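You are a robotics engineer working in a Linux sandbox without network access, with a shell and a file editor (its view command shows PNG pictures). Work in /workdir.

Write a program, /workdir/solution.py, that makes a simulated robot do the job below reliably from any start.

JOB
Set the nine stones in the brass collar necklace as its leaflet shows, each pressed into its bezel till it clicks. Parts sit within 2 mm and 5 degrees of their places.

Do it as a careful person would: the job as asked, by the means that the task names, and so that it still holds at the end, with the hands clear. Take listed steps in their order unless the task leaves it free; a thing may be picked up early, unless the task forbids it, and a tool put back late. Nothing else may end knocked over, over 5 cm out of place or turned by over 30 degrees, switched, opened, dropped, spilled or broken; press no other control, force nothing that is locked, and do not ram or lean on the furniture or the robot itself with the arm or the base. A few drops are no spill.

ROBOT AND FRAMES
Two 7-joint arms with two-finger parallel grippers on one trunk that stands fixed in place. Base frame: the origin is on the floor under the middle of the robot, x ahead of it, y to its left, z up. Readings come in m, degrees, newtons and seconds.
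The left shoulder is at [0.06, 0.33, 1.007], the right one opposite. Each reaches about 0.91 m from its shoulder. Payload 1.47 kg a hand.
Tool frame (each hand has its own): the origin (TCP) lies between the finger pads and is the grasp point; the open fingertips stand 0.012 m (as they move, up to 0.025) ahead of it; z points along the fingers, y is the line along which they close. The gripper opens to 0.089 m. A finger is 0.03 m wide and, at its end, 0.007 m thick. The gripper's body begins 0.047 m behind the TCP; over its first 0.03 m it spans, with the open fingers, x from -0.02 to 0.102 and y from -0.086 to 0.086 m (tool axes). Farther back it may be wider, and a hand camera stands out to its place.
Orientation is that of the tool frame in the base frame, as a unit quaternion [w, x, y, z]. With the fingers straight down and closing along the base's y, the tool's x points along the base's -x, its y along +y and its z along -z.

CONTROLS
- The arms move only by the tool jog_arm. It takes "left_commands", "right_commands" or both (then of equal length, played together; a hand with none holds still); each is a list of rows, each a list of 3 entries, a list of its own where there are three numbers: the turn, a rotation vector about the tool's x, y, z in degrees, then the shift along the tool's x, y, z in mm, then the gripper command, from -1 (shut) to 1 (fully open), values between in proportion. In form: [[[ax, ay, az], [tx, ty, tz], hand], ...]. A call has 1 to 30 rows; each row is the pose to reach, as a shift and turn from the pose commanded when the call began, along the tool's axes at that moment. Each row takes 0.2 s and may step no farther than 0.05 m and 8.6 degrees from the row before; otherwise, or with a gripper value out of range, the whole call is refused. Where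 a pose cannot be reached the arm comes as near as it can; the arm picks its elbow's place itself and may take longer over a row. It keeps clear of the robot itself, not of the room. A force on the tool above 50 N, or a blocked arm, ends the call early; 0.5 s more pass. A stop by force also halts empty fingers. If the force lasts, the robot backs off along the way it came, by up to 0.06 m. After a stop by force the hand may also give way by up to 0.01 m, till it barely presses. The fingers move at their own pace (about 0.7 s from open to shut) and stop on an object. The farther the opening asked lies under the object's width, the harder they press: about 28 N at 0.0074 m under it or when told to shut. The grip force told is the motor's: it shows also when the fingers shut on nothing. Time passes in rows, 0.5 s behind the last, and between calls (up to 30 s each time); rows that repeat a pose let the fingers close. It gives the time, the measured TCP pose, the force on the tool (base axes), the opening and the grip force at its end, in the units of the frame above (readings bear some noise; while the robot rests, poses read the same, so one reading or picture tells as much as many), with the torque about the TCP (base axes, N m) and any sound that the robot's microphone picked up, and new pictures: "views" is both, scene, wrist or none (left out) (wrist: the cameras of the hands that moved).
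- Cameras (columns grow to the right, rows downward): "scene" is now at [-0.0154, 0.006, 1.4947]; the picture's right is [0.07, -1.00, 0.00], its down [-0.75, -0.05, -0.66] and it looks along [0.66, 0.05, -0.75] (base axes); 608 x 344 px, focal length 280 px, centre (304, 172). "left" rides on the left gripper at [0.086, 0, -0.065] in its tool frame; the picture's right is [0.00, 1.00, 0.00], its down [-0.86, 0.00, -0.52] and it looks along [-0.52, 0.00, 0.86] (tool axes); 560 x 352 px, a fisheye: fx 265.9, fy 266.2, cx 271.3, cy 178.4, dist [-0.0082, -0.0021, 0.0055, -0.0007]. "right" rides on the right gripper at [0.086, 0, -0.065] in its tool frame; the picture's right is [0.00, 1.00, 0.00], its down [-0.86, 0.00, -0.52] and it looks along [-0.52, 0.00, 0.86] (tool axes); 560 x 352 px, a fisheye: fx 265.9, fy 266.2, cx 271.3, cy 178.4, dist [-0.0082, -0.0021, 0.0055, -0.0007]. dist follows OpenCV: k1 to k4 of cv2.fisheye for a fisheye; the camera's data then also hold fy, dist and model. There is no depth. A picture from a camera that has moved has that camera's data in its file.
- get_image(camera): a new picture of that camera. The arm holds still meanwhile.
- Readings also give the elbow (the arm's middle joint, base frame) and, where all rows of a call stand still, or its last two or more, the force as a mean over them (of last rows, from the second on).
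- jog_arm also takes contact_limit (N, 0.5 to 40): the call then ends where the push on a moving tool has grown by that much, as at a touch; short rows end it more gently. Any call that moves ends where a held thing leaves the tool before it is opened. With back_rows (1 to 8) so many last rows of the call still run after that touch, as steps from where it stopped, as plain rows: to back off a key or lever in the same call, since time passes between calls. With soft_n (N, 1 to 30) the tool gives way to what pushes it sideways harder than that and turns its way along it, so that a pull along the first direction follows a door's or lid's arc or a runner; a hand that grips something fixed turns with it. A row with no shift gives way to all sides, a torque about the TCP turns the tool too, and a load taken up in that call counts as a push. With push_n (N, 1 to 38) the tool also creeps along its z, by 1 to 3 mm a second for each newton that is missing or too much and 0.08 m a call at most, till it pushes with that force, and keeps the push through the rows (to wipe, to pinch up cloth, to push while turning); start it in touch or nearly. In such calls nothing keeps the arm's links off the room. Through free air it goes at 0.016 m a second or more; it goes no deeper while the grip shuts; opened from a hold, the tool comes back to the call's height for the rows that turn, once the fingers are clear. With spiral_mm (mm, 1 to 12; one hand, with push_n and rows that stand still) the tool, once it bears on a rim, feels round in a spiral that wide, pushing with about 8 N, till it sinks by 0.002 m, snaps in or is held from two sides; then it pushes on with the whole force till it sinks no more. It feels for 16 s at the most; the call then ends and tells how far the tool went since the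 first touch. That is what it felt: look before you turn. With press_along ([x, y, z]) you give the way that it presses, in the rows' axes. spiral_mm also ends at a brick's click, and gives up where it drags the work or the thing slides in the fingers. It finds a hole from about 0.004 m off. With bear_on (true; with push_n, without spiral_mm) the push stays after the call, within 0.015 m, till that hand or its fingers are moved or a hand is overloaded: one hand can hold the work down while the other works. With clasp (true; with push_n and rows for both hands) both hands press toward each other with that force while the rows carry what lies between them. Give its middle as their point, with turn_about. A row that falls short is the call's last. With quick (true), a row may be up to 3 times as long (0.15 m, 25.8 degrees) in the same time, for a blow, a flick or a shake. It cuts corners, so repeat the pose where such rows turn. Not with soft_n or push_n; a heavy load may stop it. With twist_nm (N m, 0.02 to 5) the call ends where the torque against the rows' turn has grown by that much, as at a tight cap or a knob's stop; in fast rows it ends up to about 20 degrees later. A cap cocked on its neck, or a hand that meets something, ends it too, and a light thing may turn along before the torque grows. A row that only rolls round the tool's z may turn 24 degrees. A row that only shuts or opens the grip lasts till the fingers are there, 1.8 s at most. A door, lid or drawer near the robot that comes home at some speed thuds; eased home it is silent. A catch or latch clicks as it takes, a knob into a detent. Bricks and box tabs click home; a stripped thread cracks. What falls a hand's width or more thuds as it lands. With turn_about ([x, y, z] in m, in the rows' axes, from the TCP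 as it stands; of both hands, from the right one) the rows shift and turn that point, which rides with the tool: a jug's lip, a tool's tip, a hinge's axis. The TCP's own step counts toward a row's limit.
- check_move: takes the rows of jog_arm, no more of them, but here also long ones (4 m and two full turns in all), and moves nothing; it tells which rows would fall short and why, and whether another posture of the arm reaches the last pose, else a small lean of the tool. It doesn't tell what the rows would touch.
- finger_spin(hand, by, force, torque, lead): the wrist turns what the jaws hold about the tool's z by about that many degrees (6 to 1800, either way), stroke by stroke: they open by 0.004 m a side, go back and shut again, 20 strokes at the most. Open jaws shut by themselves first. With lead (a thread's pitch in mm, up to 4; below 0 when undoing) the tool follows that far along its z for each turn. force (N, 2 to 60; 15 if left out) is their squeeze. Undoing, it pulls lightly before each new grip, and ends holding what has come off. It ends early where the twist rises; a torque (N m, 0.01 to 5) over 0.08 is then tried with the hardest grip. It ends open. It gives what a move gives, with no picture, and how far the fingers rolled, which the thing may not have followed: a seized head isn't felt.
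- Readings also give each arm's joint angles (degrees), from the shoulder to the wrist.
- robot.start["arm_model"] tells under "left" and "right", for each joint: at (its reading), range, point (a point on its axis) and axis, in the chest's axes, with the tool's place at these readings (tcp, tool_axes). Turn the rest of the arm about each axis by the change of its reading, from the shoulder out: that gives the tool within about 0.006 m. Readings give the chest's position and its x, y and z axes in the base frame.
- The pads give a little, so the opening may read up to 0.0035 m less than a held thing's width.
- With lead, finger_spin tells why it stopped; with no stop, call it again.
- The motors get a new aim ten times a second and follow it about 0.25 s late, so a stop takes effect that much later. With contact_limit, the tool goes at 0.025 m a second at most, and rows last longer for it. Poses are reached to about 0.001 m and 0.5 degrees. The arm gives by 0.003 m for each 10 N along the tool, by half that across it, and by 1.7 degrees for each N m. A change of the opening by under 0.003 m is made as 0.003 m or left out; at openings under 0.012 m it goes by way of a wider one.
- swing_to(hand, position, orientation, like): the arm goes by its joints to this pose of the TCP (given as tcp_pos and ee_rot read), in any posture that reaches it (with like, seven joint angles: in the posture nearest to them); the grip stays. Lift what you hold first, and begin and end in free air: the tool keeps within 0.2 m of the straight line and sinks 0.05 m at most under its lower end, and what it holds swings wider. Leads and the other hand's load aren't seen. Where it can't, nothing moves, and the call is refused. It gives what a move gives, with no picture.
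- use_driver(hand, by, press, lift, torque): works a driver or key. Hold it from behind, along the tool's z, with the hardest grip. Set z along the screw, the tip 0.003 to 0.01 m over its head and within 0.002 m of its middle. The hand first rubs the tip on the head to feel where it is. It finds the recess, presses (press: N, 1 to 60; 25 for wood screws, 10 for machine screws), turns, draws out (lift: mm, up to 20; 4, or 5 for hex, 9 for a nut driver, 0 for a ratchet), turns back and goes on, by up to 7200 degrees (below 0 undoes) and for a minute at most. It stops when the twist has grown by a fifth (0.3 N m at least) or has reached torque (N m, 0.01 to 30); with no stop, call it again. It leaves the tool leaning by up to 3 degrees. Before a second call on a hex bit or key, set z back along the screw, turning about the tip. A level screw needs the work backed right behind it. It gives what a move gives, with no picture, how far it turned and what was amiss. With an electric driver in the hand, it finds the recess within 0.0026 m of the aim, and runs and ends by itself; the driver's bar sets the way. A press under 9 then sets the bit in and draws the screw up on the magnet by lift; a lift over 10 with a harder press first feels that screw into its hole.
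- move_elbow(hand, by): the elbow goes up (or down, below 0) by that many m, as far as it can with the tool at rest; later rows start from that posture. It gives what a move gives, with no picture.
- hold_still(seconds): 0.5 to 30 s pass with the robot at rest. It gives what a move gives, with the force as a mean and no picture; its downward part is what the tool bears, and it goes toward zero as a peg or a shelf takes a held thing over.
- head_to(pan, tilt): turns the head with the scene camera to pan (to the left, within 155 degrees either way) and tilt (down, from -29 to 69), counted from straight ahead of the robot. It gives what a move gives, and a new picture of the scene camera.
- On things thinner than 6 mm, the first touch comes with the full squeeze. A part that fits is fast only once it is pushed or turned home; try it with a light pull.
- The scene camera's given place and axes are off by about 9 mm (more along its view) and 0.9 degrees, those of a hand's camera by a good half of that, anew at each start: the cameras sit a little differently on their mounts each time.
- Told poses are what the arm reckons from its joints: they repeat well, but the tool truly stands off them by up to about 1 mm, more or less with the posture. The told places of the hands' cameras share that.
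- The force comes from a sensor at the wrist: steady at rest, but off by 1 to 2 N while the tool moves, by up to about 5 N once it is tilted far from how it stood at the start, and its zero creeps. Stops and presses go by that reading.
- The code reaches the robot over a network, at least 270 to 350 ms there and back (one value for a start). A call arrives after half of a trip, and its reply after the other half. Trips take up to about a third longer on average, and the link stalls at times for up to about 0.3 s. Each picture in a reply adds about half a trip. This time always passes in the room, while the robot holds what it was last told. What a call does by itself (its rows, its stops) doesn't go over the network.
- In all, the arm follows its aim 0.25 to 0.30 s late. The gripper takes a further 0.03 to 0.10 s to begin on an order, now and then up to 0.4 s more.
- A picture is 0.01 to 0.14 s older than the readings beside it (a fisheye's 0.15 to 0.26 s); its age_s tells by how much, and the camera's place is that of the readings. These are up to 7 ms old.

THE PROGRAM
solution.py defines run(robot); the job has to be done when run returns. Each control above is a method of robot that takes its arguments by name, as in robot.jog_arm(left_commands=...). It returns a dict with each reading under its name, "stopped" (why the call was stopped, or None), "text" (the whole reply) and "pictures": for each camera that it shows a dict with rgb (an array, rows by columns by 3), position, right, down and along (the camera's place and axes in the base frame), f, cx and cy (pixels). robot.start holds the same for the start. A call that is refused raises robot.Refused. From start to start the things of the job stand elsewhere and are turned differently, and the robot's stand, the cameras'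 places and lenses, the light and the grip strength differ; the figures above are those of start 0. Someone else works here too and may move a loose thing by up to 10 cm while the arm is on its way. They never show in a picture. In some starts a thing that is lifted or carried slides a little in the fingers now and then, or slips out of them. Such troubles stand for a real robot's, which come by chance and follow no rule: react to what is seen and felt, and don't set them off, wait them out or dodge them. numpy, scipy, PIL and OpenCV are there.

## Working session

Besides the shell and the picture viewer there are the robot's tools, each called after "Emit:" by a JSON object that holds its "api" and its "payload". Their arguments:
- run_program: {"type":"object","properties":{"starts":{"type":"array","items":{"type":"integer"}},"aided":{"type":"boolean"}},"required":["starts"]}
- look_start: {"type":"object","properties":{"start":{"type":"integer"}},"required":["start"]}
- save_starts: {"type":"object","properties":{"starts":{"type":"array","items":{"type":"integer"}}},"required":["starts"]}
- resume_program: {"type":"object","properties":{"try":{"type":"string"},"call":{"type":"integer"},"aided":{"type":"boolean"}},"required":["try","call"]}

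Start 0 reads:
time_s: 0.0
left_tcp_pos: [0.3396, 0.6167, 1.046]
left_ee_rot: [0.0, 0.0, 1.0, 0.0]
left_ft_force: [0.0, 0.0, 0.0]
left_ft_torque: [0.0, 0.0, 0.0]
left_opening: 0.0888
left_grasp_force: 0.0
left_joint angles: [-54.5, -15.4, 7.7, 119.8, 2.1, 75.5, 132.4]
left_elbow: [0.049, 0.303, 1.303]
right_tcp_pos: [0.3736, -0.1174, 1.0862]
right_ee_rot: [0.001, -0.001, 1.0, 0.0]
right_ft_force: [0.0, 0.0, 0.0]
right_ft_torque: [0.0, 0.0, 0.0]
right_opening: 0.0888
right_grasp_force: 0.2
right_joint angles: [60.9, -21.0, -21.7, 116.6, -7.7, 83.0, -138.6]
right_elbow: [0.048, -0.391, 1.298]
chest position: [-0.0, 0.0002, 1.0068]
chest axes: [[1.0, 0.0004, 0.0], [-0.0004, 1.0, 0.0], [0.0, 0.0, 1.0]]
head pan, tilt: [4.0, 48.5]
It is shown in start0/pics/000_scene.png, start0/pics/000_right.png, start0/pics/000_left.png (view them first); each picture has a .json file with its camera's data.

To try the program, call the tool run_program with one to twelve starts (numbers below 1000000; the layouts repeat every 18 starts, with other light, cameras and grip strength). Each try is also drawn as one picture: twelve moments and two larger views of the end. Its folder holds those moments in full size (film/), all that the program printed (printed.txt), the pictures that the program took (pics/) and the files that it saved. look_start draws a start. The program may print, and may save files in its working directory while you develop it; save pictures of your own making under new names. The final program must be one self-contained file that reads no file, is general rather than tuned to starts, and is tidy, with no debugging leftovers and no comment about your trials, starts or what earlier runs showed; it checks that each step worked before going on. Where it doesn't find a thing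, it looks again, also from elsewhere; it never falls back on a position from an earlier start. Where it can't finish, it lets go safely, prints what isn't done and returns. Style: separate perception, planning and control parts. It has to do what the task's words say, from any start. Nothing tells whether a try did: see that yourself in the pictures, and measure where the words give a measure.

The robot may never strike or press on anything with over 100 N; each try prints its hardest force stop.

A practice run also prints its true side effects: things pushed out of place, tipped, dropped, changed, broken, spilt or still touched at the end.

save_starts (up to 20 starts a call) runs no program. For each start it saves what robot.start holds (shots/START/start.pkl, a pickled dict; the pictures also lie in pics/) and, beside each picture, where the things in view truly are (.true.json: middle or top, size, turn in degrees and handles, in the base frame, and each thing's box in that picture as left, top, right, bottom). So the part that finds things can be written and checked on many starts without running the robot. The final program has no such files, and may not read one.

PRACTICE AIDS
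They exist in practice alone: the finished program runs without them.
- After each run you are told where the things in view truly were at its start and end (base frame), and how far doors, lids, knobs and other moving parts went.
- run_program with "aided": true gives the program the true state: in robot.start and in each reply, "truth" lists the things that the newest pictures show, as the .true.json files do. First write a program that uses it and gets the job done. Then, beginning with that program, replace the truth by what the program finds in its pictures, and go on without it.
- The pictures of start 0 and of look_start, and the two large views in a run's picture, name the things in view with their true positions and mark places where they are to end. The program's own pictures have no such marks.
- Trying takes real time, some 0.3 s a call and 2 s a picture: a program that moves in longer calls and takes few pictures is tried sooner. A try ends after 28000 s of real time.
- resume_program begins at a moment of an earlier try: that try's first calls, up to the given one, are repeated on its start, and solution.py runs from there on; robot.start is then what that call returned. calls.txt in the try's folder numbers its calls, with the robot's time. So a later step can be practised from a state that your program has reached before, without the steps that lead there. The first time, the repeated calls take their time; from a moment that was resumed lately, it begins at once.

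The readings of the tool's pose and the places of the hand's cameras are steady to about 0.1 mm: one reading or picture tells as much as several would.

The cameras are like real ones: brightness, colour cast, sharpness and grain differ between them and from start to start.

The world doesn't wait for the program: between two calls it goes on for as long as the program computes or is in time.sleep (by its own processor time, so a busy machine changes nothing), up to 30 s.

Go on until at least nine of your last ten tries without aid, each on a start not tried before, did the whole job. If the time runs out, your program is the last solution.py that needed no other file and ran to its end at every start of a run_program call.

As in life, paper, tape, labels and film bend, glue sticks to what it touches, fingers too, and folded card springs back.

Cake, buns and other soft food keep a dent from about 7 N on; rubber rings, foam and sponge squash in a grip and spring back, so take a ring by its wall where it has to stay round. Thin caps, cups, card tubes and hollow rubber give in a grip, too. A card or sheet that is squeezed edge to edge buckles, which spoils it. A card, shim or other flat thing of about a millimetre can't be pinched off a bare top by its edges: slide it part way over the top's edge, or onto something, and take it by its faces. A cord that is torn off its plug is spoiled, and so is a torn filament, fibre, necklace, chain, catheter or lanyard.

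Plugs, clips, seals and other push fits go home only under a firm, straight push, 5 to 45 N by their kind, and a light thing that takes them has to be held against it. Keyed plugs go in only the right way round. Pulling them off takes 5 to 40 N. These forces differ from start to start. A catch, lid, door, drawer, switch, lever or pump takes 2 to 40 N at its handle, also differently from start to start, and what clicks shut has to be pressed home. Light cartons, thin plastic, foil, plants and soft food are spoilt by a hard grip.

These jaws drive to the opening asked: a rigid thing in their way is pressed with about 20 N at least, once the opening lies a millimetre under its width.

```bash
cd /workdir; ls -laR . | head -50; cat start0/pics/*.json; nproc; python3 -c "import cv2, scipy, numpy; print(cv2.__version__, scipy.__version__, numpy.__version__)"
```

```text
.:
total 16
drwxr-xr-x  4 agent agent 4096 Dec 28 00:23 .
drwxr-xr-x 22 root  root  4096 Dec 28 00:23 ..
drwxr-xr-x  2 agent agent 4096 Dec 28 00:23 pics
drwxr-xr-x  3 agent agent 4096 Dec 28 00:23 start0

./pics:
total 8
drwxr-xr-x 2 agent agent 4096 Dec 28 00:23 .
drwxr-xr-x 4 agent agent 4096 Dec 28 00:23 ..

./start0:
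total 12
drwxr-xr-x 3 agent agent 4096 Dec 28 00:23 .
drwxr-xr-x 4 agent agent 4096 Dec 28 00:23 ..
drwxr-xr-x 2 agent agent 4096 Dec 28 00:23 pics

./start0/pics:
total 856
drwxr-xr-x 2 agent agent   4096 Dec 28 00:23 .
drwxr-xr-x 3 agent agent   4096 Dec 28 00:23 ..
-rw-r--r-- 1 agent agent    272 Jan  1  1970 000_left.json
-rw-r--r-- 1 agent agent 279819 Jan  1  1970 000_left.png
-rw-r--r-- 1 agent agent    274 Jan  1  1970 000_right.json
-rw-r--r-- 1 agent agent 290361 Jan  1  1970 000_right.png
-rw-r--r-- 1 agent agent    195 Jan  1  1970 000_scene.json
-rw-r--r-- 1 agent agent 279175 Jan  1  1970 000_scene.png
{"position": [0.253, 0.617, 1.1106], "right": [-0.0018, 1.0, -0.0001], "down": [0.8556, 0.0016, 0.5176], "along": [0.5176, 0.0008, -0.8556], "f": 265.9, "cx": 271.3, "cy": 178.4, "fy": 266.2, "dist": [-0.0082, -0.0021, 0.0055, -0.0007], "model": "fisheye", "age_s": 0.253}{"position": [0.2872, -0.1175, 1.1509], "right": [-0.003, 1.0, -0.0002], "down": [0.8552, 0.0027, 0.5183], "along": [0.5183, 0.0013, -0.8552], "f": 265.9, "cx": 271.3, "cy": 178.4, "fy": 266.2, "dist": [-0.0082, -0.0021, 0.0055, -0.0007], "model": "fisheye", "age_s": 0.254}{"position": [-0.0154, 0.006, 1.4947], "right": [0.0694, -0.9976, 0.0], "down": [-0.7468, -0.052, -0.663], "along": [0.6614, 0.046, -0.7486], "f": 279.7, "cx": 304.0, "cy": 172.0, "age_s": 0.042}2
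4.12.0 1.16.1 2.3.5
```

View /workdir/start0/pics/000_scene.png

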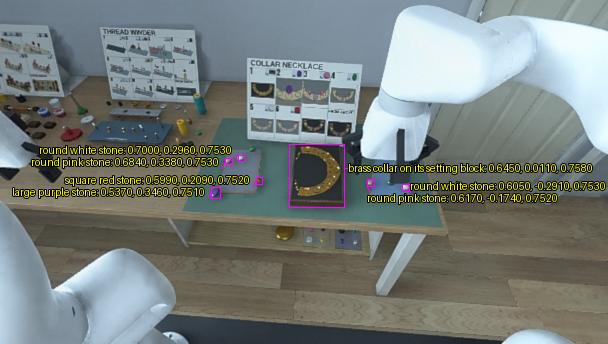

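View /workdir/start0/pics/000_right.png

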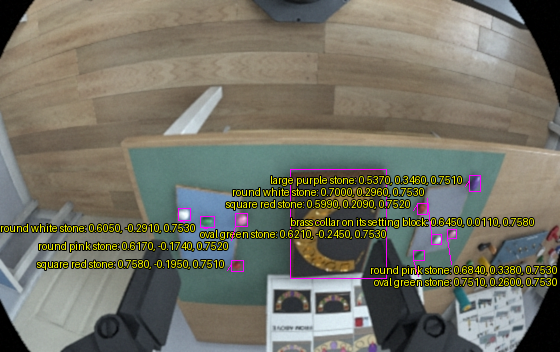

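View /workdir/start0/pics/000_left.png

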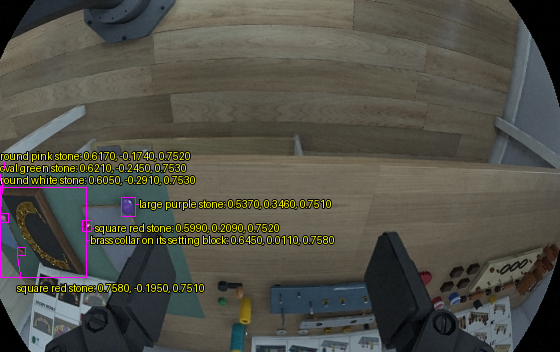

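Emit:
{"api": "save_starts", "payload": {"starts": [0,1,2,3,4,5,6,7,8,9,10,11,12,13,14,15,16,17]}}

```text
shots/0: start.pkl, pics/000_scene.true.json, pics/000_right.true.json, pics/000_left.true.json
shots/1: start.pkl, pics/000_scene.true.json, pics/000_right.true.json, pics/000_left.true.json
shots/2: start.pkl, pics/000_scene.true.json, pics/000_right.true.json, pics/000_left.true.json
shots/3: start.pkl, pics/000_scene.true.json, pics/000_right.true.json, pics/000_left.true.json
shots/4: start.pkl, pics/000_scene.true.json, pics/000_right.true.json, pics/000_left.true.json
shots/5: start.pkl, pics/000_scene.true.json, pics/000_right.true.json, pics/000_left.true.json
shots/6: start.pkl, pics/000_scene.true.json, pics/000_right.true.json, pics/000_left.true.json
shots/7: start.pkl, pics/000_scene.true.json, pics/000_right.true.json, pics/000_left.true.json
shots/8: start.pkl, pics/000_scene.true.json, pics/000_right.true.json, pics/000_left.true.json
shots/9: start.pkl, pics/000_scene.true.json, pics/000_right.true.json, pics/000_left.true.json
shots/10: start.pkl, pics/000_scene.true.json, pics/000_right.true.json, pics/000_left.true.json
shots/11: start.pkl, pics/000_scene.true.json, pics/000_right.true.json, pics/000_left.true.json
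shots/12: start.pkl, pics/000_scene.true.json, pics/000_right.true.json, pics/000_left.true.json
shots/13: start.pkl, pics/000_scene.true.json, pics/000_right.true.json, pics/000_left.true.json
shots/14: start.pkl, pics/000_scene.true.json, pics/000_right.true.json, pics/000_left.true.json
shots/15: start.pkl, pics/000_scene.true.json, pics/000_right.true.json, pics/000_left.true.json
shots/16: start.pkl, pics/000_scene.true.json, pics/000_right.true.json, pics/000_left.true.json
shots/17: start.pkl, pics/000_scene.true.json, pics/000_right.true.json, pics/000_left.true.json
```

Emit:
{"api": "look_start", "payload": {"start": 1}}

```text
time_s: 0.0
left_tcp_pos: [0.4382, 0.1488, 1.0404]
left_ee_rot: [0.0, 0.0, 1.0, 0.0]
left_ft_force: [0.0, 0.0, 0.0]
left_ft_torque: [0.0, 0.0, 0.0]
left_opening: 0.0888
left_grasp_force: 0.0
left_joint angles: [40.2, -11.9, -13.2, 117.2, -2.8, 74.5, -151.9]
left_elbow: [0.0591, 0.3461, 1.304]
right_tcp_pos: [0.5869, -0.2988, 1.0018]
right_ee_rot: [0.001, -0.001, 1.0, -0.001]
right_ft_force: [0.0, 0.0, 0.0]
right_ft_torque: [0.0, 0.0, 0.0]
right_opening: 0.0888
right_grasp_force: 0.0
right_joint angles: [-61.1, 36.6, 84.5, 96.9, -37.0, 81.2, -151.4]
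right_elbow: [0.192, -0.461, 1.2388]
chest position: [-0.0001, 0.0001, 1.0071]
chest axes: [[1.0, 0.0004, 0.0], [-0.0004, 1.0, 0.0], [0.0, 0.0, 1.0]]
head pan, tilt: [-9.8, 54.9]
pictures: runs/002_start1/pics/000_scene.png, runs/002_start1/pics/000_right.png, runs/002_start1/pics/000_left.png
```

```bash
cd /workdir; cat shots/0/pics/000_scene.true.json; echo; cat shots/0/pics/000_right.true.json; echo; python3 -c "
import pickle
d=pickle.load(open('shots/0/start.pkl','rb'))
for k,v in d.items():
    if k!='pictures': print(k, v)
    else:
        for c,p in v.items(): print(c,{a:(b if a!='rgb' else b.shape) for a,b in p.items()})
"; ls shots/0/pics
```

```text
{"time_s": 0.0, "things": [{"name": "brass collar on its setting block", "centre": [0.645, 0.011, 0.758], "size": [0.27, 0.175, 0.036], "yaw": 2.0, "tilt": 0, "foot_top_z": [0.74, 0.776], "box": [289, 144, 344, 207]}, {"name": "square red stone", "centre": [0.599, 0.209, 0.752], "size": [0.018, 0.018, 0.015], "yaw": -17.0, "tilt": 31, "foot_top_z": [0.739, 0.764], "box": [256, 177, 262, 184]}, {"name": "round white stone", "centre": [0.605, -0.291, 0.753], "size": [0.022, 0.022, 0.015], "yaw": 168.0, "tilt": 0, "foot_top_z": [0.746, 0.761], "box": [402, 184, 409, 191]}, {"name": "oval green stone", "centre": [0.621, -0.245, 0.753], "size": [0.018, 0.027, 0.015], "yaw": 3.0, "tilt": 0, "foot_top_z": [0.746, 0.761]}, {"name": "round pink stone", "centre": [0.684, 0.338, 0.753], "size": [0.022, 0.022, 0.015], "yaw": 43.0, "tilt": 0, "foot_top_z": [0.746, 0.761], "box": [225, 158, 232, 164]}, {"name": "large purple stone", "centre": [0.537, 0.346, 0.751], "size": [0.027, 0.038, 0.015], "yaw": -102.0, "tilt": 19, "foot_top_z": [0.738, 0.764], "box": [211, 187, 220, 198]}, {"name": "round pink stone", "centre": [0.617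, -0.174, 0.752], "size": [0.022, 0.022, 0.015], "yaw": -165.0, "tilt": 32, "foot_top_z": [0.738, 0.766], "box": [367, 179, 374, 186]}, {"name": "oval green stone", "centre": [0.751, 0.26, 0.753], "size": [0.018, 0.027, 0.015], "yaw": 51.0, "tilt": 0, "foot_top_z": [0.746, 0.761]}, {"name": "round white stone", "centre": [0.7, 0.296, 0.753], "size": [0.022, 0.022, 0.015], "yaw": -67.0, "tilt": 0, "foot_top_z": [0.746, 0.761], "box": [238, 155, 244, 161]}, {"name": "square red stone", "centre": [0.758, -0.195, 0.751], "size": [0.018, 0.018, 0.015], "yaw": 117.0, "tilt": 23, "foot_top_z": [0.739, 0.762]}]}
{"time_s": 0.0, "things": [{"name": "brass collar on its setting block", "centre": [0.645, 0.011, 0.758], "size": [0.27, 0.175, 0.036], "yaw": 2.0, "tilt": 0, "foot_top_z": [0.74, 0.776], "box": [290, 169, 386, 278]}, {"name": "square red stone", "centre": [0.599, 0.209, 0.752], "size": [0.018, 0.018, 0.015], "yaw": -17.0, "tilt": 31, "foot_top_z": [0.739, 0.764], "box": [417, 203, 427, 214]}, {"name": "round white stone", "centre": [0.605, -0.291, 0.753], "size": [0.022, 0.022, 0.015], "yaw": 168.0, "tilt": 0, "foot_top_z": [0.746, 0.761], "box": [178, 208, 190, 220]}, {"name": "oval green stone", "centre": [0.621, -0.245, 0.753], "size": [0.018, 0.027, 0.015], "yaw": 3.0, "tilt": 0, "foot_top_z": [0.746, 0.761], "box": [200, 216, 214, 227]}, {"name": "round pink stone", "centre": [0.684, 0.338, 0.753], "size": [0.022, 0.022, 0.015], "yaw": 43.0, "tilt": 0, "foot_top_z": [0.746, 0.761], "box": [447, 229, 456, 238]}, {"name": "large purple stone", "centre": [0.537, 0.346, 0.751], "size": [0.027, 0.038, 0.015], "yaw": -102.0, "tilt": 19, "foot_top_z": [0.738, 0.764], "box": [469, 175, 480, 191]}, {"name": "round pink stone", "centre": [0.617, -0.174, 0.752], "size": [0.022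, 0.022, 0.015], "yaw": -165.0, "tilt": 32, "foot_top_z": [0.738, 0.766], "box": [235, 213, 247, 226]}, {"name": "oval green stone", "centre": [0.751, 0.26, 0.753], "size": [0.018, 0.027, 0.015], "yaw": 51.0, "tilt": 0, "foot_top_z": [0.746, 0.761], "box": [413, 250, 424, 260]}, {"name": "round white stone", "centre": [0.7, 0.296, 0.753], "size": [0.022, 0.022, 0.015], "yaw": -67.0, "tilt": 0, "foot_top_z": [0.746, 0.761], "box": [431, 234, 441, 244]}, {"name": "square red stone", "centre": [0.758, -0.195, 0.751], "size": [0.018, 0.018, 0.015], "yaw": 117.0, "tilt": 23, "foot_top_z": [0.739, 0.762], "box": [231, 260, 243, 271]}]}
stopped None
text time_s: 0.0
left_tcp_pos: [0.3396, 0.6167, 1.046]
left_ee_rot: [0.0, 0.0, 1.0, 0.0]
left_ft_force: [0.0, 0.0, 0.0]
left_ft_torque: [0.0, 0.0, 0.0]
left_opening: 0.0888
left_grasp_force: 0.0
left_joint angles: [-54.5, -15.4, 7.7, 119.8, 2.1, 75.5, 132.4]
left_elbow: [0.049, 0.303, 1.303]
right_tcp_pos: [0.3736, -0.1174, 1.0862]
right_ee_rot: [0.001, -0.001, 1.0, 0.0]
right_ft_force: [0.0, 0.0, 0.0]
right_ft_torque: [0.0, 0.0, 0.0]
right_opening: 0.0888
right_grasp_force: 0.2
right_joint angles: [60.9, -21.0, -21.7, 116.6, -7.7, 83.0, -138.6]
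right_elbow: [0.048, -0.391, 1.298]
chest position: [-0.0, 0.0002, 1.0068]
chest axes: [[1.0, 0.0004, 0.0], [-0.0004, 1.0, 0.0], [0.0, 0.0, 1.0]]
head pan, tilt: [4.0, 48.5]
time_s 0.0
left_tcp_pos [0.3396, 0.6167, 1.046]
left_ee_rot [0.0, 0.0, 1.0, 0.0]
left_ft_force [0.0, 0.0, 0.0]
left_ft_torque [0.0, 0.0, 0.0]
left_opening 0.0888
left_grasp_force 0.0
left_joint angles [-54.5, -15.4, 7.7, 119.8, 2.1, 75.5, 132.4]
left_elbow [0.049, 0.303, 1.303]
right_tcp_pos [0.3736, -0.1174, 1.0862]
right_ee_rot [0.001, -0.001, 1.0, 0.0]
right_ft_force [0.0, 0.0, 0.0]
right_ft_torque [0.0, 0.0, 0.0]
right_opening 0.0888
right_grasp_force 0.2
right_joint angles [60.9, -21.0, -21.7, 116.6, -7.7, 83.0, -138.6]
right_elbow [0.048, -0.391, 1.298]
chest position [-0.0, 0.0002, 1.0068]
chest axes [[1.0, 0.0004, 0.0], [-0.0004, 1.0, 0.0], [0.0, 0.0, 1.0]]
head pan, tilt [4.0, 48.5]
scene {'position': array([-0.0154,  0.006 ,  1.4947]), 'right': array([ 0.0694, -0.9976,  0.    ]), 'down': array([-0.7468, -0.052 , -0.663 ]), 'along': array([ 0.6614,  0.046 , -0.7486]), 'f': 279.7, 'cx': 304.0, 'cy': 172.0, 'age_s': 0.042, 'rgb': (344, 608, 3)}
right {'position': array([ 0.2872, -0.1175,  1.1509]), 'right': array([-3.e-03,  1.e+00, -2.e-04]), 'down': array([0.8552, 0.0027, 0.5183]), 'along': array([ 0.5183,  0.0013, -0.8552]), 'f': 265.9, 'cx': 271.3, 'cy': 178.4, 'fy': 266.2, 'dist': array([-0.0082, -0.0021,  0.0055, -0.0007]), 'model': 'fisheye', 'age_s': 0.254, 'rgb': (352, 560, 3)}
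left {'position': array([0.253 , 0.617 , 1.1106]), 'right': array([-1.8e-03,  1.0e+00, -1.0e-04]), 'down': array([0.8556, 0.0016, 0.5176]), 'along': array([ 5.176e-01,  8.000e-04, -8.556e-01]), 'f': 265.9, 'cx': 271.3, 'cy': 178.4, 'fy': 266.2, 'dist': array([-0.0082, -0.0021,  0.0055, -0.0007]), 'model': 'fisheye', 'age_s': 0.253, 'rgb': (352, 560, 3)}
arm_model {'left': {'at': [-54.51, -15.43, 7.72, 119.8, 2.14, 75.52, 132.42], 'range': [[-175.0, 175.0], [-116.0, 118.0], [-175.0, 175.0], [-3.0, 181.0], [-175.0, 175.0], [-95.0, 178.0], [-175.0, 175.0]], 'point': [[0.06, 0.33, 0.0], [0.06, 0.33, 0.0], [0.0147, 0.2665, 0.2824], [0.0496, 0.3033, 0.2963], [0.2884, 0.5605, 0.2856], [0.2884, 0.5605, 0.2856], [0.3397, 0.6165, 0.1885]], 'axis': [[0.0, 0.0, -1.0], [-0.8142, 0.5806, 0.0], [0.1545, 0.2167, -0.9639], [-0.7316, 0.6808, 0.0357], [-0.653, -0.7149, 0.2502], [-0.7384, 0.6743, -0.0005], [-0.0002, 0.0005, 1.0]], 'slides': [False, False, False, False, False, False, False], 'tcp': [0.3397, 0.6165, 0.0387], 'tool_axes': [[-1.0, -0.0004, -0.0002], [-0.0004, 1.0, -0.0005], [0.0002, -0.0005, -1.0]]}, 'right': {'at': [60.88, -21.0, -21.66, 116.65, -7.73, 83.01, -138.62], 'range': [[-175.0, 175.0], [-116.0, 118.0], [-175.0, 175.0], [-3.0, 181.0], [-175.0, 175.0], [-95.0, 178.0], [-175.0, 175.0]], 'point': [[0.06, -0.33, 0.0], [0.06, -0.33, 0.0], [0.0089, -0.4218, 0.2735], [0.048, -0.3914, 0.291], [0.3165, -0.1678, 0.3259], [0.3165, -0.1678, 0.3259], [0.3736, -0.1175, 0.2289]], 'axis': [[0.0, 0.0, 1.0], [-0.8736, 0.4866, 0.0], [-0.1744, -0.3132, 0.9336], [-0.6444, 0.7532, 0.1323], [0.7437, 0.6575, -0.1209], [-0.6624, 0.7491, -0.0012], [0.0014, -0.0004, -1.0]], 'slides': [False, False, False, False, False, False, False], 'tcp': [0.3738, -0.1175, 0.0791], 'tool_axes': [[-1.0, -0.0019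, -0.0014], [-0.0019, 1.0, -0.0004], [0.0014, -0.0004, -1.0]]}}
000_left.json
000_left.png
000_left.true.json
000_right.json
000_right.png
000_right.true.json
000_scene.json
000_scene.png
000_scene.true.json
```

View /workdir/runs/002_start1/pics/000_scene.png

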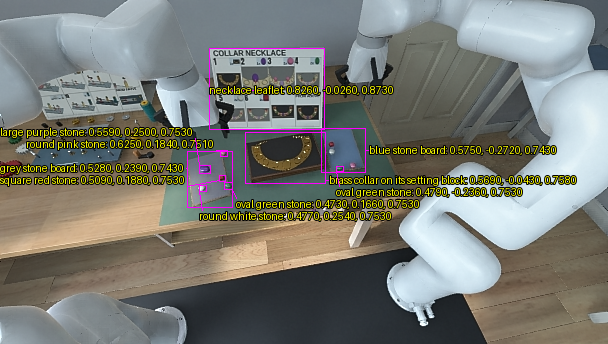

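View /workdir/runs/002_start1/pics/000_left.png

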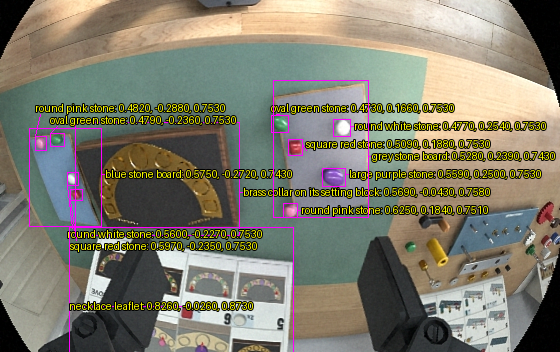

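```bash
cd /workdir; mkdir -p dev/v; python3 -c "
import pickle, numpy as np, cv2
from PIL import Image
for g in range(3):
    ims=[]
    for s in range(g*6,g*6+6):
        d=pickle.load(open(f'shots/{s}/start.pkl','rb'))
        im=d['pictures']['scene']['rgb'].copy()
        cv2.putText(im,str(s),(5,20),0,0.7,(255,255,0),2)
        ims.append(im)
    m=np.vstack([np.hstack(ims[i*2:i*2+2]) for i in range(3)])
    Image.fromarray(m).save(f'dev/v/scenes{g}.png')
"
python3 -c "
import json,glob,pickle
for s in range(18):
    T={}
    for f in glob.glob(f'shots/{s}/pics/*.true.json'):
        for t in json.load(open(f))['things']:
            T[(t['name'],tuple(t['centre']))]=t
    d=pickle.load(open(f'shots/{s}/start.pkl','rb'))
    print('---',s,d['left_tcp_pos'],d['right_tcp_pos'],d['head pan, tilt'])
    for k in sorted(T):
        t=T[k]; print('  ',t['name'],t['centre'],t['size'],t['yaw'],t['tilt'],t['foot_top_z'], {a:b for a,b in t.items() if a not in ('name','centre','size','yaw','tilt','foot_top_z','box')} or '')
"
```

```text
--- 0 [0.3396, 0.6167, 1.046] [0.3736, -0.1174, 1.0862] [4.0, 48.5]
   brass collar on its setting block [0.645, 0.011, 0.758] [0.27, 0.175, 0.036] 2.0 0 [0.74, 0.776] 
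   large purple stone [0.537, 0.346, 0.751] [0.027, 0.038, 0.015] -102.0 19 [0.738, 0.764] 
   oval green stone [0.621, -0.245, 0.753] [0.018, 0.027, 0.015] 3.0 0 [0.746, 0.761] 
   oval green stone [0.751, 0.26, 0.753] [0.018, 0.027, 0.015] 51.0 0 [0.746, 0.761] 
   round pink stone [0.617, -0.174, 0.752] [0.022, 0.022, 0.015] -165.0 32 [0.738, 0.766] 
   round pink stone [0.684, 0.338, 0.753] [0.022, 0.022, 0.015] 43.0 0 [0.746, 0.761] 
   round white stone [0.605, -0.291, 0.753] [0.022, 0.022, 0.015] 168.0 0 [0.746, 0.761] 
   round white stone [0.7, 0.296, 0.753] [0.022, 0.022, 0.015] -67.0 0 [0.746, 0.761] 
   square red stone [0.599, 0.209, 0.752] [0.018, 0.018, 0.015] -17.0 31 [0.739, 0.764] 
   square red stone [0.758, -0.195, 0.751] [0.018, 0.018, 0.015] 117.0 23 [0.739, 0.762] 
--- 1 [0.4382, 0.1488, 1.0404] [0.5869, -0.2988, 1.0018] [-9.8, 54.9]
   blue stone board [0.575, -0.272, 0.743] [0.13, 0.21, 0.006] -92.0 0 [0.74, 0.746] 
   brass collar on its setting block [0.569, -0.043, 0.758] [0.27, 0.175, 0.036] -86.0 0 [0.74, 0.776] 
   grey stone board [0.528, 0.239, 0.743] [0.13, 0.21, 0.006] -79.0 0 [0.74, 0.746] 
   large purple stone [0.559, 0.25, 0.753] [0.027, 0.038, 0.015] -25.0 0 [0.746, 0.761] 
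   necklace leaflet [0.826, -0.026, 0.873] [0.42, 0.193, 0.265] -99.0 0 [0.74, 1.005] 
   oval green stone [0.473, 0.166, 0.753] [0.018, 0.027, 0.015] 140.0 0 [0.746, 0.761] 
   oval green stone [0.479, -0.236, 0.753] [0.018, 0.027, 0.015] -8.0 0 [0.746, 0.761] 
   round pink stone [0.482, -0.288, 0.753] [0.022, 0.022, 0.015] 17.0 0 [0.746, 0.761] 
   round pink stone [0.625, 0.184, 0.751] [0.022, 0.022, 0.015] 78.0 23 [0.738, 0.763] 
   round white stone [0.477, 0.254, 0.753] [0.022, 0.022, 0.015] -23.0 0 [0.746, 0.761] 
   round white stone [0.56, -0.227, 0.753] [0.022, 0.022, 0.015] -96.0 0 [0.746, 0.761] 
   square red stone [0.509, 0.188, 0.753] [0.018, 0.018, 0.015] 99.0 0 [0.746, 0.761] 
   square red stone [0.597, -0.235, 0.753] [0.018, 0.018, 0.015] -169.0 0 [0.746, 0.761] 
--- 2 [0.4207, 0.1934, 1.0289] [0.4821, -0.2301, 1.0067] [9.0, 51.9]
   blue stone board [0.574, -0.221, 0.743] [0.13, 0.21, 0.006] -95.0 0 [0.74, 0.746] 
   brass collar on its setting block [0.589, 0.018, 0.758] [0.27, 0.175, 0.036] -92.0 0 [0.74, 0.776] 
   grey stone board [0.556, 0.292, 0.743] [0.13, 0.21, 0.006] -73.0 0 [0.74, 0.746] 
   large purple stone [0.669, 0.311, 0.751] [0.027, 0.038, 0.015] 177.0 17 [0.738, 0.763] 
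   oval green stone [0.598, 0.281, 0.753] [0.018, 0.027, 0.015] 20.0 0 [0.746, 0.761] 
   oval green stone [0.648, -0.233, 0.753] [0.018, 0.027, 0.015] 40.0 0 [0.746, 0.761] 
   round pink stone [0.495, 0.305, 0.753] [0.022, 0.022, 0.015] -99.0 0 [0.746, 0.761] 
   round pink stone [0.506, -0.219, 0.753] [0.022, 0.022, 0.015] 134.0 0 [0.746, 0.761] 
   round white stone [0.49, 0.244, 0.753] [0.022, 0.022, 0.015] 80.0 0 [0.746, 0.761] 
   round white stone [0.71, -0.295, 0.747] [0.022, 0.022, 0.015] -26.0 0 [0.74, 0.755] 
   square red stone [0.517, 0.202, 0.75] [0.018, 0.018, 0.015] -44.0 19 [0.739, 0.761] 
   square red stone [0.642, -0.168, 0.753] [0.018, 0.018, 0.015] -143.0 0 [0.746, 0.761] 
--- 3 [0.4208, 0.3048, 1.036] [0.3806, -0.0917, 1.0623] [7.5, 55.8]
   blue stone board [0.503, -0.156, 0.743] [0.13, 0.21, 0.006] -87.0 0 [0.74, 0.746] 
   brass collar on its setting block [0.472, 0.094, 0.758] [0.27, 0.175, 0.036] 25.0 0 [0.74, 0.776] 
   crank handle [0.615, 0.579, 0.759] [0.061, 0.024, 0.038] -90.0 0 [0.74, 0.778] 
   grey stone board [0.5, 0.32, 0.743] [0.13, 0.21, 0.006] -90.0 0 [0.74, 0.746] 
   large purple stone [0.474, 0.275, 0.753] [0.027, 0.038, 0.015] 1.0 0 [0.746, 0.761] 
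   oval green stone [0.474, -0.098, 0.753] [0.018, 0.027, 0.015] -161.0 0 [0.746, 0.761] 
   oval green stone [0.545, 0.264, 0.753] [0.018, 0.027, 0.015] -48.0 0 [0.746, 0.761] 
   round pink stone [0.432, 0.29, 0.753] [0.022, 0.022, 0.015] -90.0 0 [0.746, 0.761] 
   round pink stone [0.589, -0.179, 0.753] [0.022, 0.022, 0.015] 112.0 0 [0.746, 0.761] 
   round white stone [0.401, -0.115, 0.753] [0.022, 0.022, 0.015] -147.0 0 [0.746, 0.761] 
   round white stone [0.612, 0.364, 0.751] [0.022, 0.022, 0.015] -122.0 25 [0.738, 0.764] 
   square red stone [0.443, 0.36, 0.753] [0.018, 0.018, 0.015] 67.0 0 [0.746, 0.761] 
   square red stone [0.498, -0.186, 0.753] [0.018, 0.018, 0.015] 27.0 0 [0.746, 0.761] 
--- 4 [0.3857, 0.0686, 1.0574] [0.4099, -0.216, 1.0979] [-7.9, 56.3]
   blue stone board [0.484, -0.343, 0.743] [0.13, 0.21, 0.006] -107.0 0 [0.74, 0.746] 
   brass collar on its setting block [0.467, -0.075, 0.758] [0.27, 0.175, 0.036] -148.0 0 [0.74, 0.776] 
   grey stone board [0.502, 0.164, 0.743] [0.13, 0.21, 0.006] -89.0 0 [0.74, 0.746] 
   large purple stone [0.476, 0.237, 0.751] [0.027, 0.038, 0.015] -44.0 16 [0.738, 0.764] 
   necklace leaflet [0.75, 0.012, 0.873] [0.42, 0.193, 0.265] -91.0 0 [0.74, 1.005] 
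   oval green stone [0.403, 0.189, 0.753] [0.018, 0.027, 0.015] 86.0 0 [0.746, 0.761] 
   oval green stone [0.523, -0.354, 0.753] [0.018, 0.027, 0.015] -39.0 0 [0.746, 0.761] 
   round pink stone [0.392, 0.121, 0.751] [0.022, 0.022, 0.015] 141.0 25 [0.738, 0.764] 
   round pink stone [0.471, -0.31, 0.753] [0.022, 0.022, 0.015] -149.0 0 [0.746, 0.761] 
   round white stone [0.416, -0.278, 0.753] [0.022, 0.022, 0.015] -49.0 0 [0.746, 0.761] 
   round white stone [0.472, 0.168, 0.753] [0.022, 0.022, 0.015] 39.0 0 [0.746, 0.761] 
   square red stone [0.392, -0.311, 0.753] [0.018, 0.018, 0.015] -8.0 0 [0.746, 0.761] 
   square red stone [0.544, 0.238, 0.75] [0.018, 0.018, 0.015] 168.0 22 [0.74, 0.761] 
--- 5 [0.4235, 0.1866, 1.0192] [0.4135, -0.2089, 1.0381] [-2.4, 53.5]
   blue stone board [0.512, -0.288, 0.743] [0.13, 0.21, 0.006] -81.0 0 [0.74, 0.746] 
   brass collar on its setting block [0.533, -0.002, 0.758] [0.27, 0.175, 0.036] -12.0 0 [0.74, 0.776] 
   grey stone board [0.516, 0.204, 0.743] [0.13, 0.21, 0.006] -91.0 0 [0.74, 0.746] 
   large purple stone [0.53, 0.261, 0.753] [0.027, 0.038, 0.015] -154.0 0 [0.746, 0.761] 
   oval green stone [0.469, 0.158, 0.753] [0.018, 0.027, 0.015] 9.0 0 [0.746, 0.761] 
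   oval green stone [0.65, -0.195, 0.747] [0.018, 0.027, 0.015] 94.0 0 [0.74, 0.755] 
   round pink stone [0.44, 0.229, 0.753] [0.022, 0.022, 0.015] -120.0 0 [0.746, 0.761] 
   round pink stone [0.591, -0.306, 0.753] [0.022, 0.022, 0.015] 129.0 0 [0.746, 0.761] 
   round white stone [0.474, -0.339, 0.753] [0.022, 0.022, 0.015] 34.0 0 [0.746, 0.761] 
   round white stone [0.583, 0.264, 0.753] [0.022, 0.022, 0.015] -145.0 0 [0.746, 0.761] 
   square red stone [0.492, -0.216, 0.75] [0.018, 0.018, 0.015] -86.0 23 [0.74, 0.761] 
   square red stone [0.587, 0.187, 0.753] [0.018, 0.018, 0.015] 164.0 0 [0.746, 0.761] 
--- 6 [0.4535, 0.0918, 1.03] [0.4475, -0.2778, 1.0161] [-4.8, 50.2]
   blue stone board [0.624, -0.345, 0.743] [0.13, 0.21, 0.006] -96.0 0 [0.74, 0.746] 
   brass collar on its setting block [0.591, -0.077, 0.758] [0.27, 0.175, 0.036] 65.0 0 [0.74, 0.776] 
   grey stone board [0.6, 0.17, 0.743] [0.13, 0.21, 0.006] -90.0 0 [0.74, 0.746] 
   large purple stone [0.573, 0.186, 0.753] [0.027, 0.038, 0.015] 148.0 0 [0.746, 0.761] 
   oval green stone [0.615, -0.331, 0.753] [0.018, 0.027, 0.015] -46.0 0 [0.746, 0.761] 
   oval green stone [0.677, 0.243, 0.751] [0.018, 0.027, 0.015] 159.0 21 [0.739, 0.764] 
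   round pink stone [0.497, 0.23, 0.753] [0.022, 0.022, 0.015] 103.0 0 [0.746, 0.761] 
   round pink stone [0.693, -0.36, 0.753] [0.022, 0.022, 0.015] -153.0 0 [0.746, 0.761] 
   round white stone [0.517, -0.309, 0.752] [0.022, 0.022, 0.015] -105.0 32 [0.739, 0.765] 
   round white stone [0.713, 0.185, 0.751] [0.022, 0.022, 0.015] -2.0 21 [0.74, 0.761] 
   square red stone [0.564, -0.393, 0.753] [0.018, 0.018, 0.015] -152.0 0 [0.746, 0.761] 
   square red stone [0.612, 0.126, 0.753] [0.018, 0.018, 0.015] -180.0 0 [0.746, 0.761] 
--- 7 [0.4893, 0.2142, 0.9995] [0.4317, -0.1676, 1.0052] [2.1, 51.5]
   blue stone board [0.58, -0.216, 0.743] [0.13, 0.21, 0.006] -84.0 0 [0.74, 0.746] 
   brass collar on its setting block [0.581, 0.009, 0.758] [0.27, 0.175, 0.036] 164.0 0 [0.74, 0.776] 
   grey stone board [0.595, 0.27, 0.743] [0.13, 0.21, 0.006] -82.0 0 [0.74, 0.746] 
   large purple stone [0.507, 0.218, 0.753] [0.027, 0.038, 0.015] 124.0 0 [0.746, 0.761] 
   oval green stone [0.515, -0.171, 0.753] [0.018, 0.027, 0.015] -110.0 0 [0.746, 0.761] 
   oval green stone [0.612, 0.344, 0.751] [0.018, 0.027, 0.015] -12.0 23 [0.738, 0.764] 
   round pink stone [0.536, -0.277, 0.753] [0.022, 0.022, 0.015] 90.0 0 [0.746, 0.761] 
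   round pink stone [0.666, 0.345, 0.753] [0.022, 0.022, 0.015] -86.0 0 [0.746, 0.761] 
   round white stone [0.526, 0.278, 0.753] [0.022, 0.022, 0.015] 143.0 0 [0.746, 0.761] 
   round white stone [0.627, -0.228, 0.753] [0.022, 0.022, 0.015] -131.0 0 [0.746, 0.761] 
   square red stone [0.628, 0.228, 0.753] [0.018, 0.018, 0.015] 122.0 0 [0.746, 0.761] 
   square red stone [0.714, -0.154, 0.747] [0.018, 0.018, 0.015] 2.0 0 [0.74, 0.755] 
--- 8 [0.5189, 0.1978, 0.9881] [0.3941, -0.2431, 1.0442] [2.8, 53.3]
   blue stone board [0.55, -0.27, 0.743] [0.13, 0.21, 0.006] -90.0 0 [0.74, 0.746] 
   brass collar on its setting block [0.531, -0.034, 0.758] [0.27, 0.175, 0.036] 79.0 0 [0.74, 0.776] 
   crank handle [0.665, 0.479, 0.759] [0.061, 0.024, 0.038] -90.0 0 [0.74, 0.778] 
   empty yellow core [0.735, 0.51, 0.771] [0.027, 0.027, 0.062] -90.0 0 [0.74, 0.802] 
   grey stone board [0.541, 0.221, 0.743] [0.13, 0.21, 0.006] -94.0 0 [0.74, 0.746] 
   large purple stone [0.507, 0.283, 0.753] [0.027, 0.038, 0.015] -17.0 0 [0.746, 0.761] 
   necklace leaflet [0.83, 0.031, 0.873] [0.42, 0.193, 0.265] -80.0 0 [0.74, 1.005] 
   oval green stone [0.493, 0.224, 0.753] [0.018, 0.027, 0.015] -141.0 0 [0.746, 0.761] 
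   oval green stone [0.649, -0.297, 0.753] [0.018, 0.027, 0.015] 72.0 0 [0.746, 0.761] 
   round pink stone [0.522, -0.309, 0.753] [0.022, 0.022, 0.015] 61.0 0 [0.746, 0.761] 
   round pink stone [0.538, 0.147, 0.75] [0.022, 0.022, 0.015] -71.0 21 [0.739, 0.762] 
   round white stone [0.45, 0.245, 0.753] [0.022, 0.022, 0.015] 50.0 0 [0.746, 0.761] 
   round white stone [0.57, -0.257, 0.753] [0.022, 0.022, 0.015] 5.0 0 [0.746, 0.761] 
   spindle cap [0.735, 0.45, 0.747] [0.022, 0.022, 0.015] 90.0 0 [0.74, 0.755] 
   square red stone [0.453, -0.281, 0.753] [0.018, 0.018, 0.015] 95.0 0 [0.746, 0.761] 
   square red stone [0.61, 0.18, 0.753] [0.018, 0.018, 0.015] -95.0 0 [0.746, 0.761] 
--- 9 [0.4592, 0.3033, 1.0474] [0.4521, -0.0982, 1.003] [11.7, 50.1]
   blue stone board [0.595, -0.122, 0.743] [0.13, 0.21, 0.006] -88.0 0 [0.74, 0.746] 
   brass collar on its setting block [0.577, 0.126, 0.758] [0.27, 0.175, 0.036] -88.0 0 [0.74, 0.776] 
   grey stone board [0.606, 0.37, 0.743] [0.13, 0.21, 0.006] -92.0 0 [0.74, 0.746] 
   large purple stone [0.574, 0.418, 0.753] [0.027, 0.038, 0.015] 165.0 0 [0.746, 0.761] 
   oval green stone [0.552, -0.082, 0.753] [0.018, 0.027, 0.015] 161.0 0 [0.746, 0.761] 
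   oval green stone [0.644, 0.305, 0.753] [0.018, 0.027, 0.015] 36.0 0 [0.746, 0.761] 
   round pink stone [0.484, -0.095, 0.752] [0.022, 0.022, 0.015] 111.0 35 [0.738, 0.766] 
   round pink stone [0.634, 0.443, 0.75] [0.022, 0.022, 0.015] -21.0 21 [0.739, 0.762] 
   round white stone [0.622, -0.195, 0.75] [0.022, 0.022, 0.015] 96.0 20 [0.74, 0.761] 
   round white stone [0.708, 0.344, 0.753] [0.022, 0.022, 0.015] 117.0 0 [0.746, 0.761] 
   square red stone [0.493, 0.367, 0.751] [0.018, 0.018, 0.015] -137.0 23 [0.739, 0.762] 
   square red stone [0.55, -0.182, 0.753] [0.018, 0.018, 0.015] -63.0 0 [0.746, 0.761] 
--- 10 [0.4179, 0.1982, 1.0606] [0.4823, -0.2222, 1.0054] [0.9, 51.8]
   blue stone board [0.561, -0.279, 0.743] [0.13, 0.21, 0.006] -82.0 0 [0.74, 0.746] 
   brass collar on its setting block [0.546, -0.025, 0.758] [0.27, 0.175, 0.036] 105.0 0 [0.74, 0.776] 
   grey stone board [0.55, 0.22, 0.743] [0.13, 0.21, 0.006] -90.0 0 [0.74, 0.746] 
   large purple stone [0.46, 0.237, 0.753] [0.027, 0.038, 0.015] -76.0 0 [0.746, 0.761] 
   necklace leaflet [0.817, 0.018, 0.873] [0.42, 0.193, 0.265] -97.0 0 [0.74, 1.005] 
   oval green stone [0.622, 0.16, 0.753] [0.018, 0.027, 0.015] -141.0 0 [0.746, 0.761] 
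   oval green stone [0.662, -0.339, 0.75] [0.018, 0.027, 0.015] -75.0 24 [0.739, 0.761] 
   round pink stone [0.498, -0.235, 0.753] [0.022, 0.022, 0.015] -96.0 0 [0.746, 0.761] 
   round pink stone [0.664, 0.219, 0.75] [0.022, 0.022, 0.015] 19.0 21 [0.739, 0.762] 
   round white stone [0.564, 0.247, 0.753] [0.022, 0.022, 0.015] -56.0 0 [0.746, 0.761] 
   round white stone [0.604, -0.308, 0.753] [0.022, 0.022, 0.015] 179.0 0 [0.746, 0.761] 
   square red stone [0.493, -0.28, 0.753] [0.018, 0.018, 0.015] -66.0 0 [0.746, 0.761] 
   square red stone [0.506, 0.196, 0.753] [0.018, 0.018, 0.015] -107.0 0 [0.746, 0.761] 
--- 11 [0.3722, 0.1225, 1.0961] [0.4231, -0.1867, 1.085] [-1.2, 57.2]
   blue stone board [0.386, -0.299, 0.743] [0.13, 0.21, 0.006] -89.0 0 [0.74, 0.746] 
   brass collar on its setting block [0.488, -0.03, 0.758] [0.27, 0.175, 0.036] -94.0 0 [0.74, 0.776] 
   grey stone board [0.428, 0.223, 0.743] [0.13, 0.21, 0.006] -86.0 0 [0.74, 0.746] 
   large purple stone [0.377, 0.155, 0.753] [0.027, 0.038, 0.015] 60.0 0 [0.746, 0.761] 
   necklace leaflet [0.729, -0.088, 0.873] [0.42, 0.193, 0.265] -81.0 0 [0.74, 1.005] 
   oval green stone [0.363, 0.25, 0.753] [0.018, 0.027, 0.015] 49.0 0 [0.746, 0.761] 
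   oval green stone [0.44, -0.305, 0.753] [0.018, 0.027, 0.015] -104.0 0 [0.746, 0.761] 
   round pink stone [0.347, 0.291, 0.75] [0.022, 0.022, 0.015] -97.0 21 [0.739, 0.762] 
   round pink stone [0.435, -0.224, 0.75] [0.022, 0.022, 0.015] -94.0 21 [0.739, 0.761] 
   round white stone [0.389, -0.239, 0.753] [0.022, 0.022, 0.015] -48.0 0 [0.746, 0.761] 
   round white stone [0.48, 0.219, 0.753] [0.022, 0.022, 0.015] -169.0 0 [0.746, 0.761] 
   square red stone [0.497, -0.298, 0.751] [0.018, 0.018, 0.015] 153.0 25 [0.739, 0.763] 
   square red stone [0.525, 0.175, 0.753] [0.018, 0.018, 0.015] -121.0 0 [0.746, 0.761] 
--- 12 [0.4786, 0.2636, 1.004] [0.4394, -0.1449, 1.0521] [5.9, 53.0]
   blue stone board [0.572, -0.136, 0.743] [0.13, 0.21, 0.006] -85.0 0 [0.74, 0.746] 
   brass collar on its setting block [0.536, 0.07, 0.758] [0.27, 0.175, 0.036] -167.0 0 [0.74, 0.776] 
   crank handle [0.665, 0.579, 0.759] [0.061, 0.024, 0.038] -90.0 0 [0.74, 0.778] 
   grey stone board [0.529, 0.331, 0.743] [0.13, 0.21, 0.006] -101.0 0 [0.74, 0.746] 
   large purple stone [0.597, 0.249, 0.753] [0.027, 0.038, 0.015] -56.0 23 [0.737, 0.768] 
   necklace leaflet [0.811, 0.08, 0.873] [0.42, 0.193, 0.265] -89.0 0 [0.74, 1.005] 
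   oval green stone [0.508, -0.215, 0.751] [0.018, 0.027, 0.015] 1.0 18 [0.74, 0.762] 
   oval green stone [0.609, 0.301, 0.753] [0.018, 0.027, 0.015] 62.0 0 [0.746, 0.761] 
   round pink stone [0.473, 0.388, 0.753] [0.022, 0.022, 0.015] -120.0 0 [0.746, 0.761] 
   round pink stone [0.627, -0.161, 0.753] [0.022, 0.022, 0.015] -134.0 0 [0.746, 0.761] 
   round white stone [0.555, -0.136, 0.753] [0.022, 0.022, 0.015] -161.0 0 [0.746, 0.761] 
   round white stone [0.631, 0.342, 0.753] [0.022, 0.022, 0.015] -23.0 0 [0.746, 0.761] 
   square red stone [0.447, 0.345, 0.753] [0.018, 0.018, 0.015] 31.0 0 [0.746, 0.761] 
   square red stone [0.649, -0.118, 0.753] [0.018, 0.018, 0.015] 69.0 0 [0.746, 0.761] 
--- 13 [0.4934, 0.1183, 0.9937] [0.4206, -0.1928, 1.0252] [-0.9, 51.6]
   blue stone board [0.55, -0.32, 0.743] [0.13, 0.21, 0.006] -90.0 0 [0.74, 0.746] 
   brass collar on its setting block [0.569, -0.086, 0.758] [0.27, 0.175, 0.036] -98.0 0 [0.74, 0.776] 
   crank handle [0.665, 0.429, 0.759] [0.061, 0.024, 0.038] -90.0 0 [0.74, 0.778] 
   grey stone board [0.54, 0.157, 0.743] [0.13, 0.21, 0.006] -91.0 0 [0.74, 0.746] 
   large purple stone [0.549, 0.101, 0.753] [0.027, 0.038, 0.015] -33.0 0 [0.746, 0.761] 
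   necklace leaflet [0.799, -0.031, 0.873] [0.42, 0.193, 0.265] -86.0 0 [0.74, 1.005] 
   oval green stone [0.556, 0.178, 0.753] [0.018, 0.027, 0.015] 154.0 0 [0.746, 0.761] 
   oval green stone [0.596, -0.324, 0.753] [0.018, 0.027, 0.015] -32.0 0 [0.746, 0.761] 
   round pink stone [0.444, 0.231, 0.751] [0.022, 0.022, 0.015] 35.0 24 [0.738, 0.764] 
   round pink stone [0.576, -0.266, 0.753] [0.022, 0.022, 0.015] -105.0 0 [0.746, 0.761] 
   round white stone [0.468, -0.303, 0.753] [0.022, 0.022, 0.015] 32.0 0 [0.746, 0.761] 
   round white stone [0.602, 0.226, 0.752] [0.022, 0.022, 0.015] 95.0 32 [0.739, 0.764] 
   spindle cap [0.735, 0.4, 0.747] [0.022, 0.022, 0.015] 90.0 0 [0.74, 0.755] 
   square red stone [0.481, 0.176, 0.753] [0.018, 0.018, 0.015] -30.0 0 [0.746, 0.761] 
   square red stone [0.665, -0.355, 0.75] [0.018, 0.018, 0.015] 78.0 25 [0.74, 0.761] 
--- 14 [0.3921, 0.2454, 1.0753] [0.4438, -0.1316, 1.0307] [7.2, 51.0]
   blue stone board [0.66, -0.151, 0.743] [0.13, 0.21, 0.006] -97.0 0 [0.74, 0.746] 
   brass collar on its setting block [0.585, 0.123, 0.758] [0.27, 0.175, 0.036] 160.0 0 [0.74, 0.776] 
   grey stone board [0.6, 0.376, 0.743] [0.13, 0.21, 0.006] -93.0 0 [0.74, 0.746] 
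   large purple stone [0.521, 0.322, 0.753] [0.027, 0.038, 0.015] -65.0 0 [0.746, 0.761] 
   oval green stone [0.525, -0.131, 0.747] [0.018, 0.027, 0.015] -17.0 159 [0.737, 0.758] 
   oval green stone [0.622, 0.408, 0.753] [0.018, 0.027, 0.015] 140.0 0 [0.746, 0.761] 
   round pink stone [0.526, 0.408, 0.753] [0.022, 0.022, 0.015] -28.0 0 [0.746, 0.761] 
   round pink stone [0.531, -0.194, 0.747] [0.022, 0.022, 0.015] 111.0 0 [0.74, 0.755] 
   round white stone [0.639, 0.312, 0.753] [0.022, 0.022, 0.015] -76.0 0 [0.746, 0.761] 
   round white stone [0.709, -0.086, 0.751] [0.022, 0.022, 0.015] 70.0 29 [0.739, 0.764] 
   square red stone [0.667, -0.123, 0.753] [0.018, 0.018, 0.015] 83.0 0 [0.746, 0.761] 
   square red stone [0.731, 0.328, 0.747] [0.018, 0.018, 0.015] -3.0 160 [0.737, 0.757] 
--- 15 [0.378, 0.1044, 1.0972] [0.4198, -0.2711, 1.0237] [-7.7, 52.8]
   blue stone board [0.546, -0.313, 0.743] [0.13, 0.21, 0.006] -87.0 0 [0.74, 0.746] 
   brass collar on its setting block [0.58, -0.081, 0.758] [0.27, 0.175, 0.036] 96.0 0 [0.74, 0.776] 
   grey stone board [0.563, 0.16, 0.743] [0.13, 0.21, 0.006] -98.0 0 [0.74, 0.746] 
   large purple stone [0.532, 0.196, 0.753] [0.027, 0.038, 0.015] 29.0 0 [0.746, 0.761] 
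   oval green stone [0.562, -0.262, 0.753] [0.018, 0.027, 0.015] 75.0 0 [0.746, 0.761] 
   oval green stone [0.653, 0.222, 0.751] [0.018, 0.027, 0.015] -28.0 19 [0.739, 0.763] 
   round pink stone [0.451, 0.167, 0.751] [0.022, 0.022, 0.015] -69.0 25 [0.738, 0.764] 
   round pink stone [0.628, -0.37, 0.753] [0.022, 0.022, 0.015] -26.0 0 [0.746, 0.761] 
   round white stone [0.486, 0.209, 0.753] [0.022, 0.022, 0.015] 85.0 0 [0.746, 0.761] 
   round white stone [0.513, -0.345, 0.753] [0.022, 0.022, 0.015] -110.0 0 [0.746, 0.761] 
   square red stone [0.551, 0.107, 0.753] [0.018, 0.018, 0.015] -7.0 0 [0.746, 0.761] 
   square red stone [0.648, -0.312, 0.753] [0.018, 0.018, 0.015] -23.0 0 [0.746, 0.761] 
--- 16 [0.3873, 0.0579, 1.0601] [0.4117, -0.211, 1.0893] [-11.1, 54.4]
   blue stone board [0.481, -0.339, 0.743] [0.13, 0.21, 0.006] -107.0 0 [0.74, 0.746] 
   brass collar on its setting block [0.519, -0.076, 0.758] [0.27, 0.175, 0.036] -96.0 0 [0.74, 0.776] 
   grey stone board [0.504, 0.17, 0.743] [0.13, 0.21, 0.006] -87.0 0 [0.74, 0.746] 
   large purple stone [0.483, 0.129, 0.753] [0.027, 0.038, 0.015] -10.0 0 [0.746, 0.761] 
   oval green stone [0.608, -0.365, 0.747] [0.018, 0.027, 0.015] -21.0 159 [0.737, 0.758] 
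   oval green stone [0.612, 0.24, 0.751] [0.018, 0.027, 0.015] 95.0 21 [0.74, 0.763] 
   round pink stone [0.469, -0.307, 0.753] [0.022, 0.022, 0.015] 129.0 0 [0.746, 0.761] 
   round pink stone [0.529, 0.133, 0.753] [0.022, 0.022, 0.015] 15.0 0 [0.746, 0.761] 
   round white stone [0.395, 0.122, 0.751] [0.022, 0.022, 0.015] -17.0 28 [0.738, 0.764] 
   round white stone [0.584, -0.304, 0.753] [0.022, 0.022, 0.015] -108.0 0 [0.746, 0.761] 
   square red stone [0.44, -0.341, 0.753] [0.018, 0.018, 0.015] -80.0 0 [0.746, 0.761] 
   square red stone [0.546, 0.243, 0.751] [0.018, 0.018, 0.015] -110.0 26 [0.739, 0.763] 
--- 17 [0.4649, 0.168, 1.0039] [0.4172, -0.1996, 1.0513] [-2.9, 49.0]
   blue stone board [0.632, -0.28, 0.743] [0.13, 0.21, 0.006] -76.0 0 [0.74, 0.746] 
   brass collar on its setting block [0.63, -0.074, 0.758] [0.27, 0.175, 0.036] 1.0 0 [0.74, 0.776] 
   grey stone board [0.655, 0.228, 0.743] [0.13, 0.21, 0.006] -87.0 0 [0.74, 0.746] 
   large purple stone [0.688, 0.26, 0.753] [0.027, 0.038, 0.015] -91.0 0 [0.746, 0.761] 
   oval green stone [0.565, -0.344, 0.753] [0.018, 0.027, 0.015] -17.0 0 [0.746, 0.761] 
   oval green stone [0.656, 0.156, 0.751] [0.018, 0.027, 0.015] -119.0 25 [0.738, 0.763] 
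   round pink stone [0.562, 0.259, 0.753] [0.022, 0.022, 0.015] -31.0 0 [0.746, 0.761] 
   round pink stone [0.613, -0.28, 0.753] [0.022, 0.022, 0.015] -169.0 0 [0.746, 0.761] 
   round white stone [0.604, 0.154, 0.751] [0.022, 0.022, 0.015] -60.0 24 [0.738, 0.763] 
   round white stone [0.73, -0.319, 0.753] [0.022, 0.022, 0.015] 171.0 0 [0.746, 0.761] 
   square red stone [0.618, -0.236, 0.753] [0.018, 0.018, 0.015] -74.0 0 [0.746, 0.761] 
   square red stone [0.764, 0.153, 0.747] [0.018, 0.018, 0.015] -122.0 0 [0.74, 0.755] 
```

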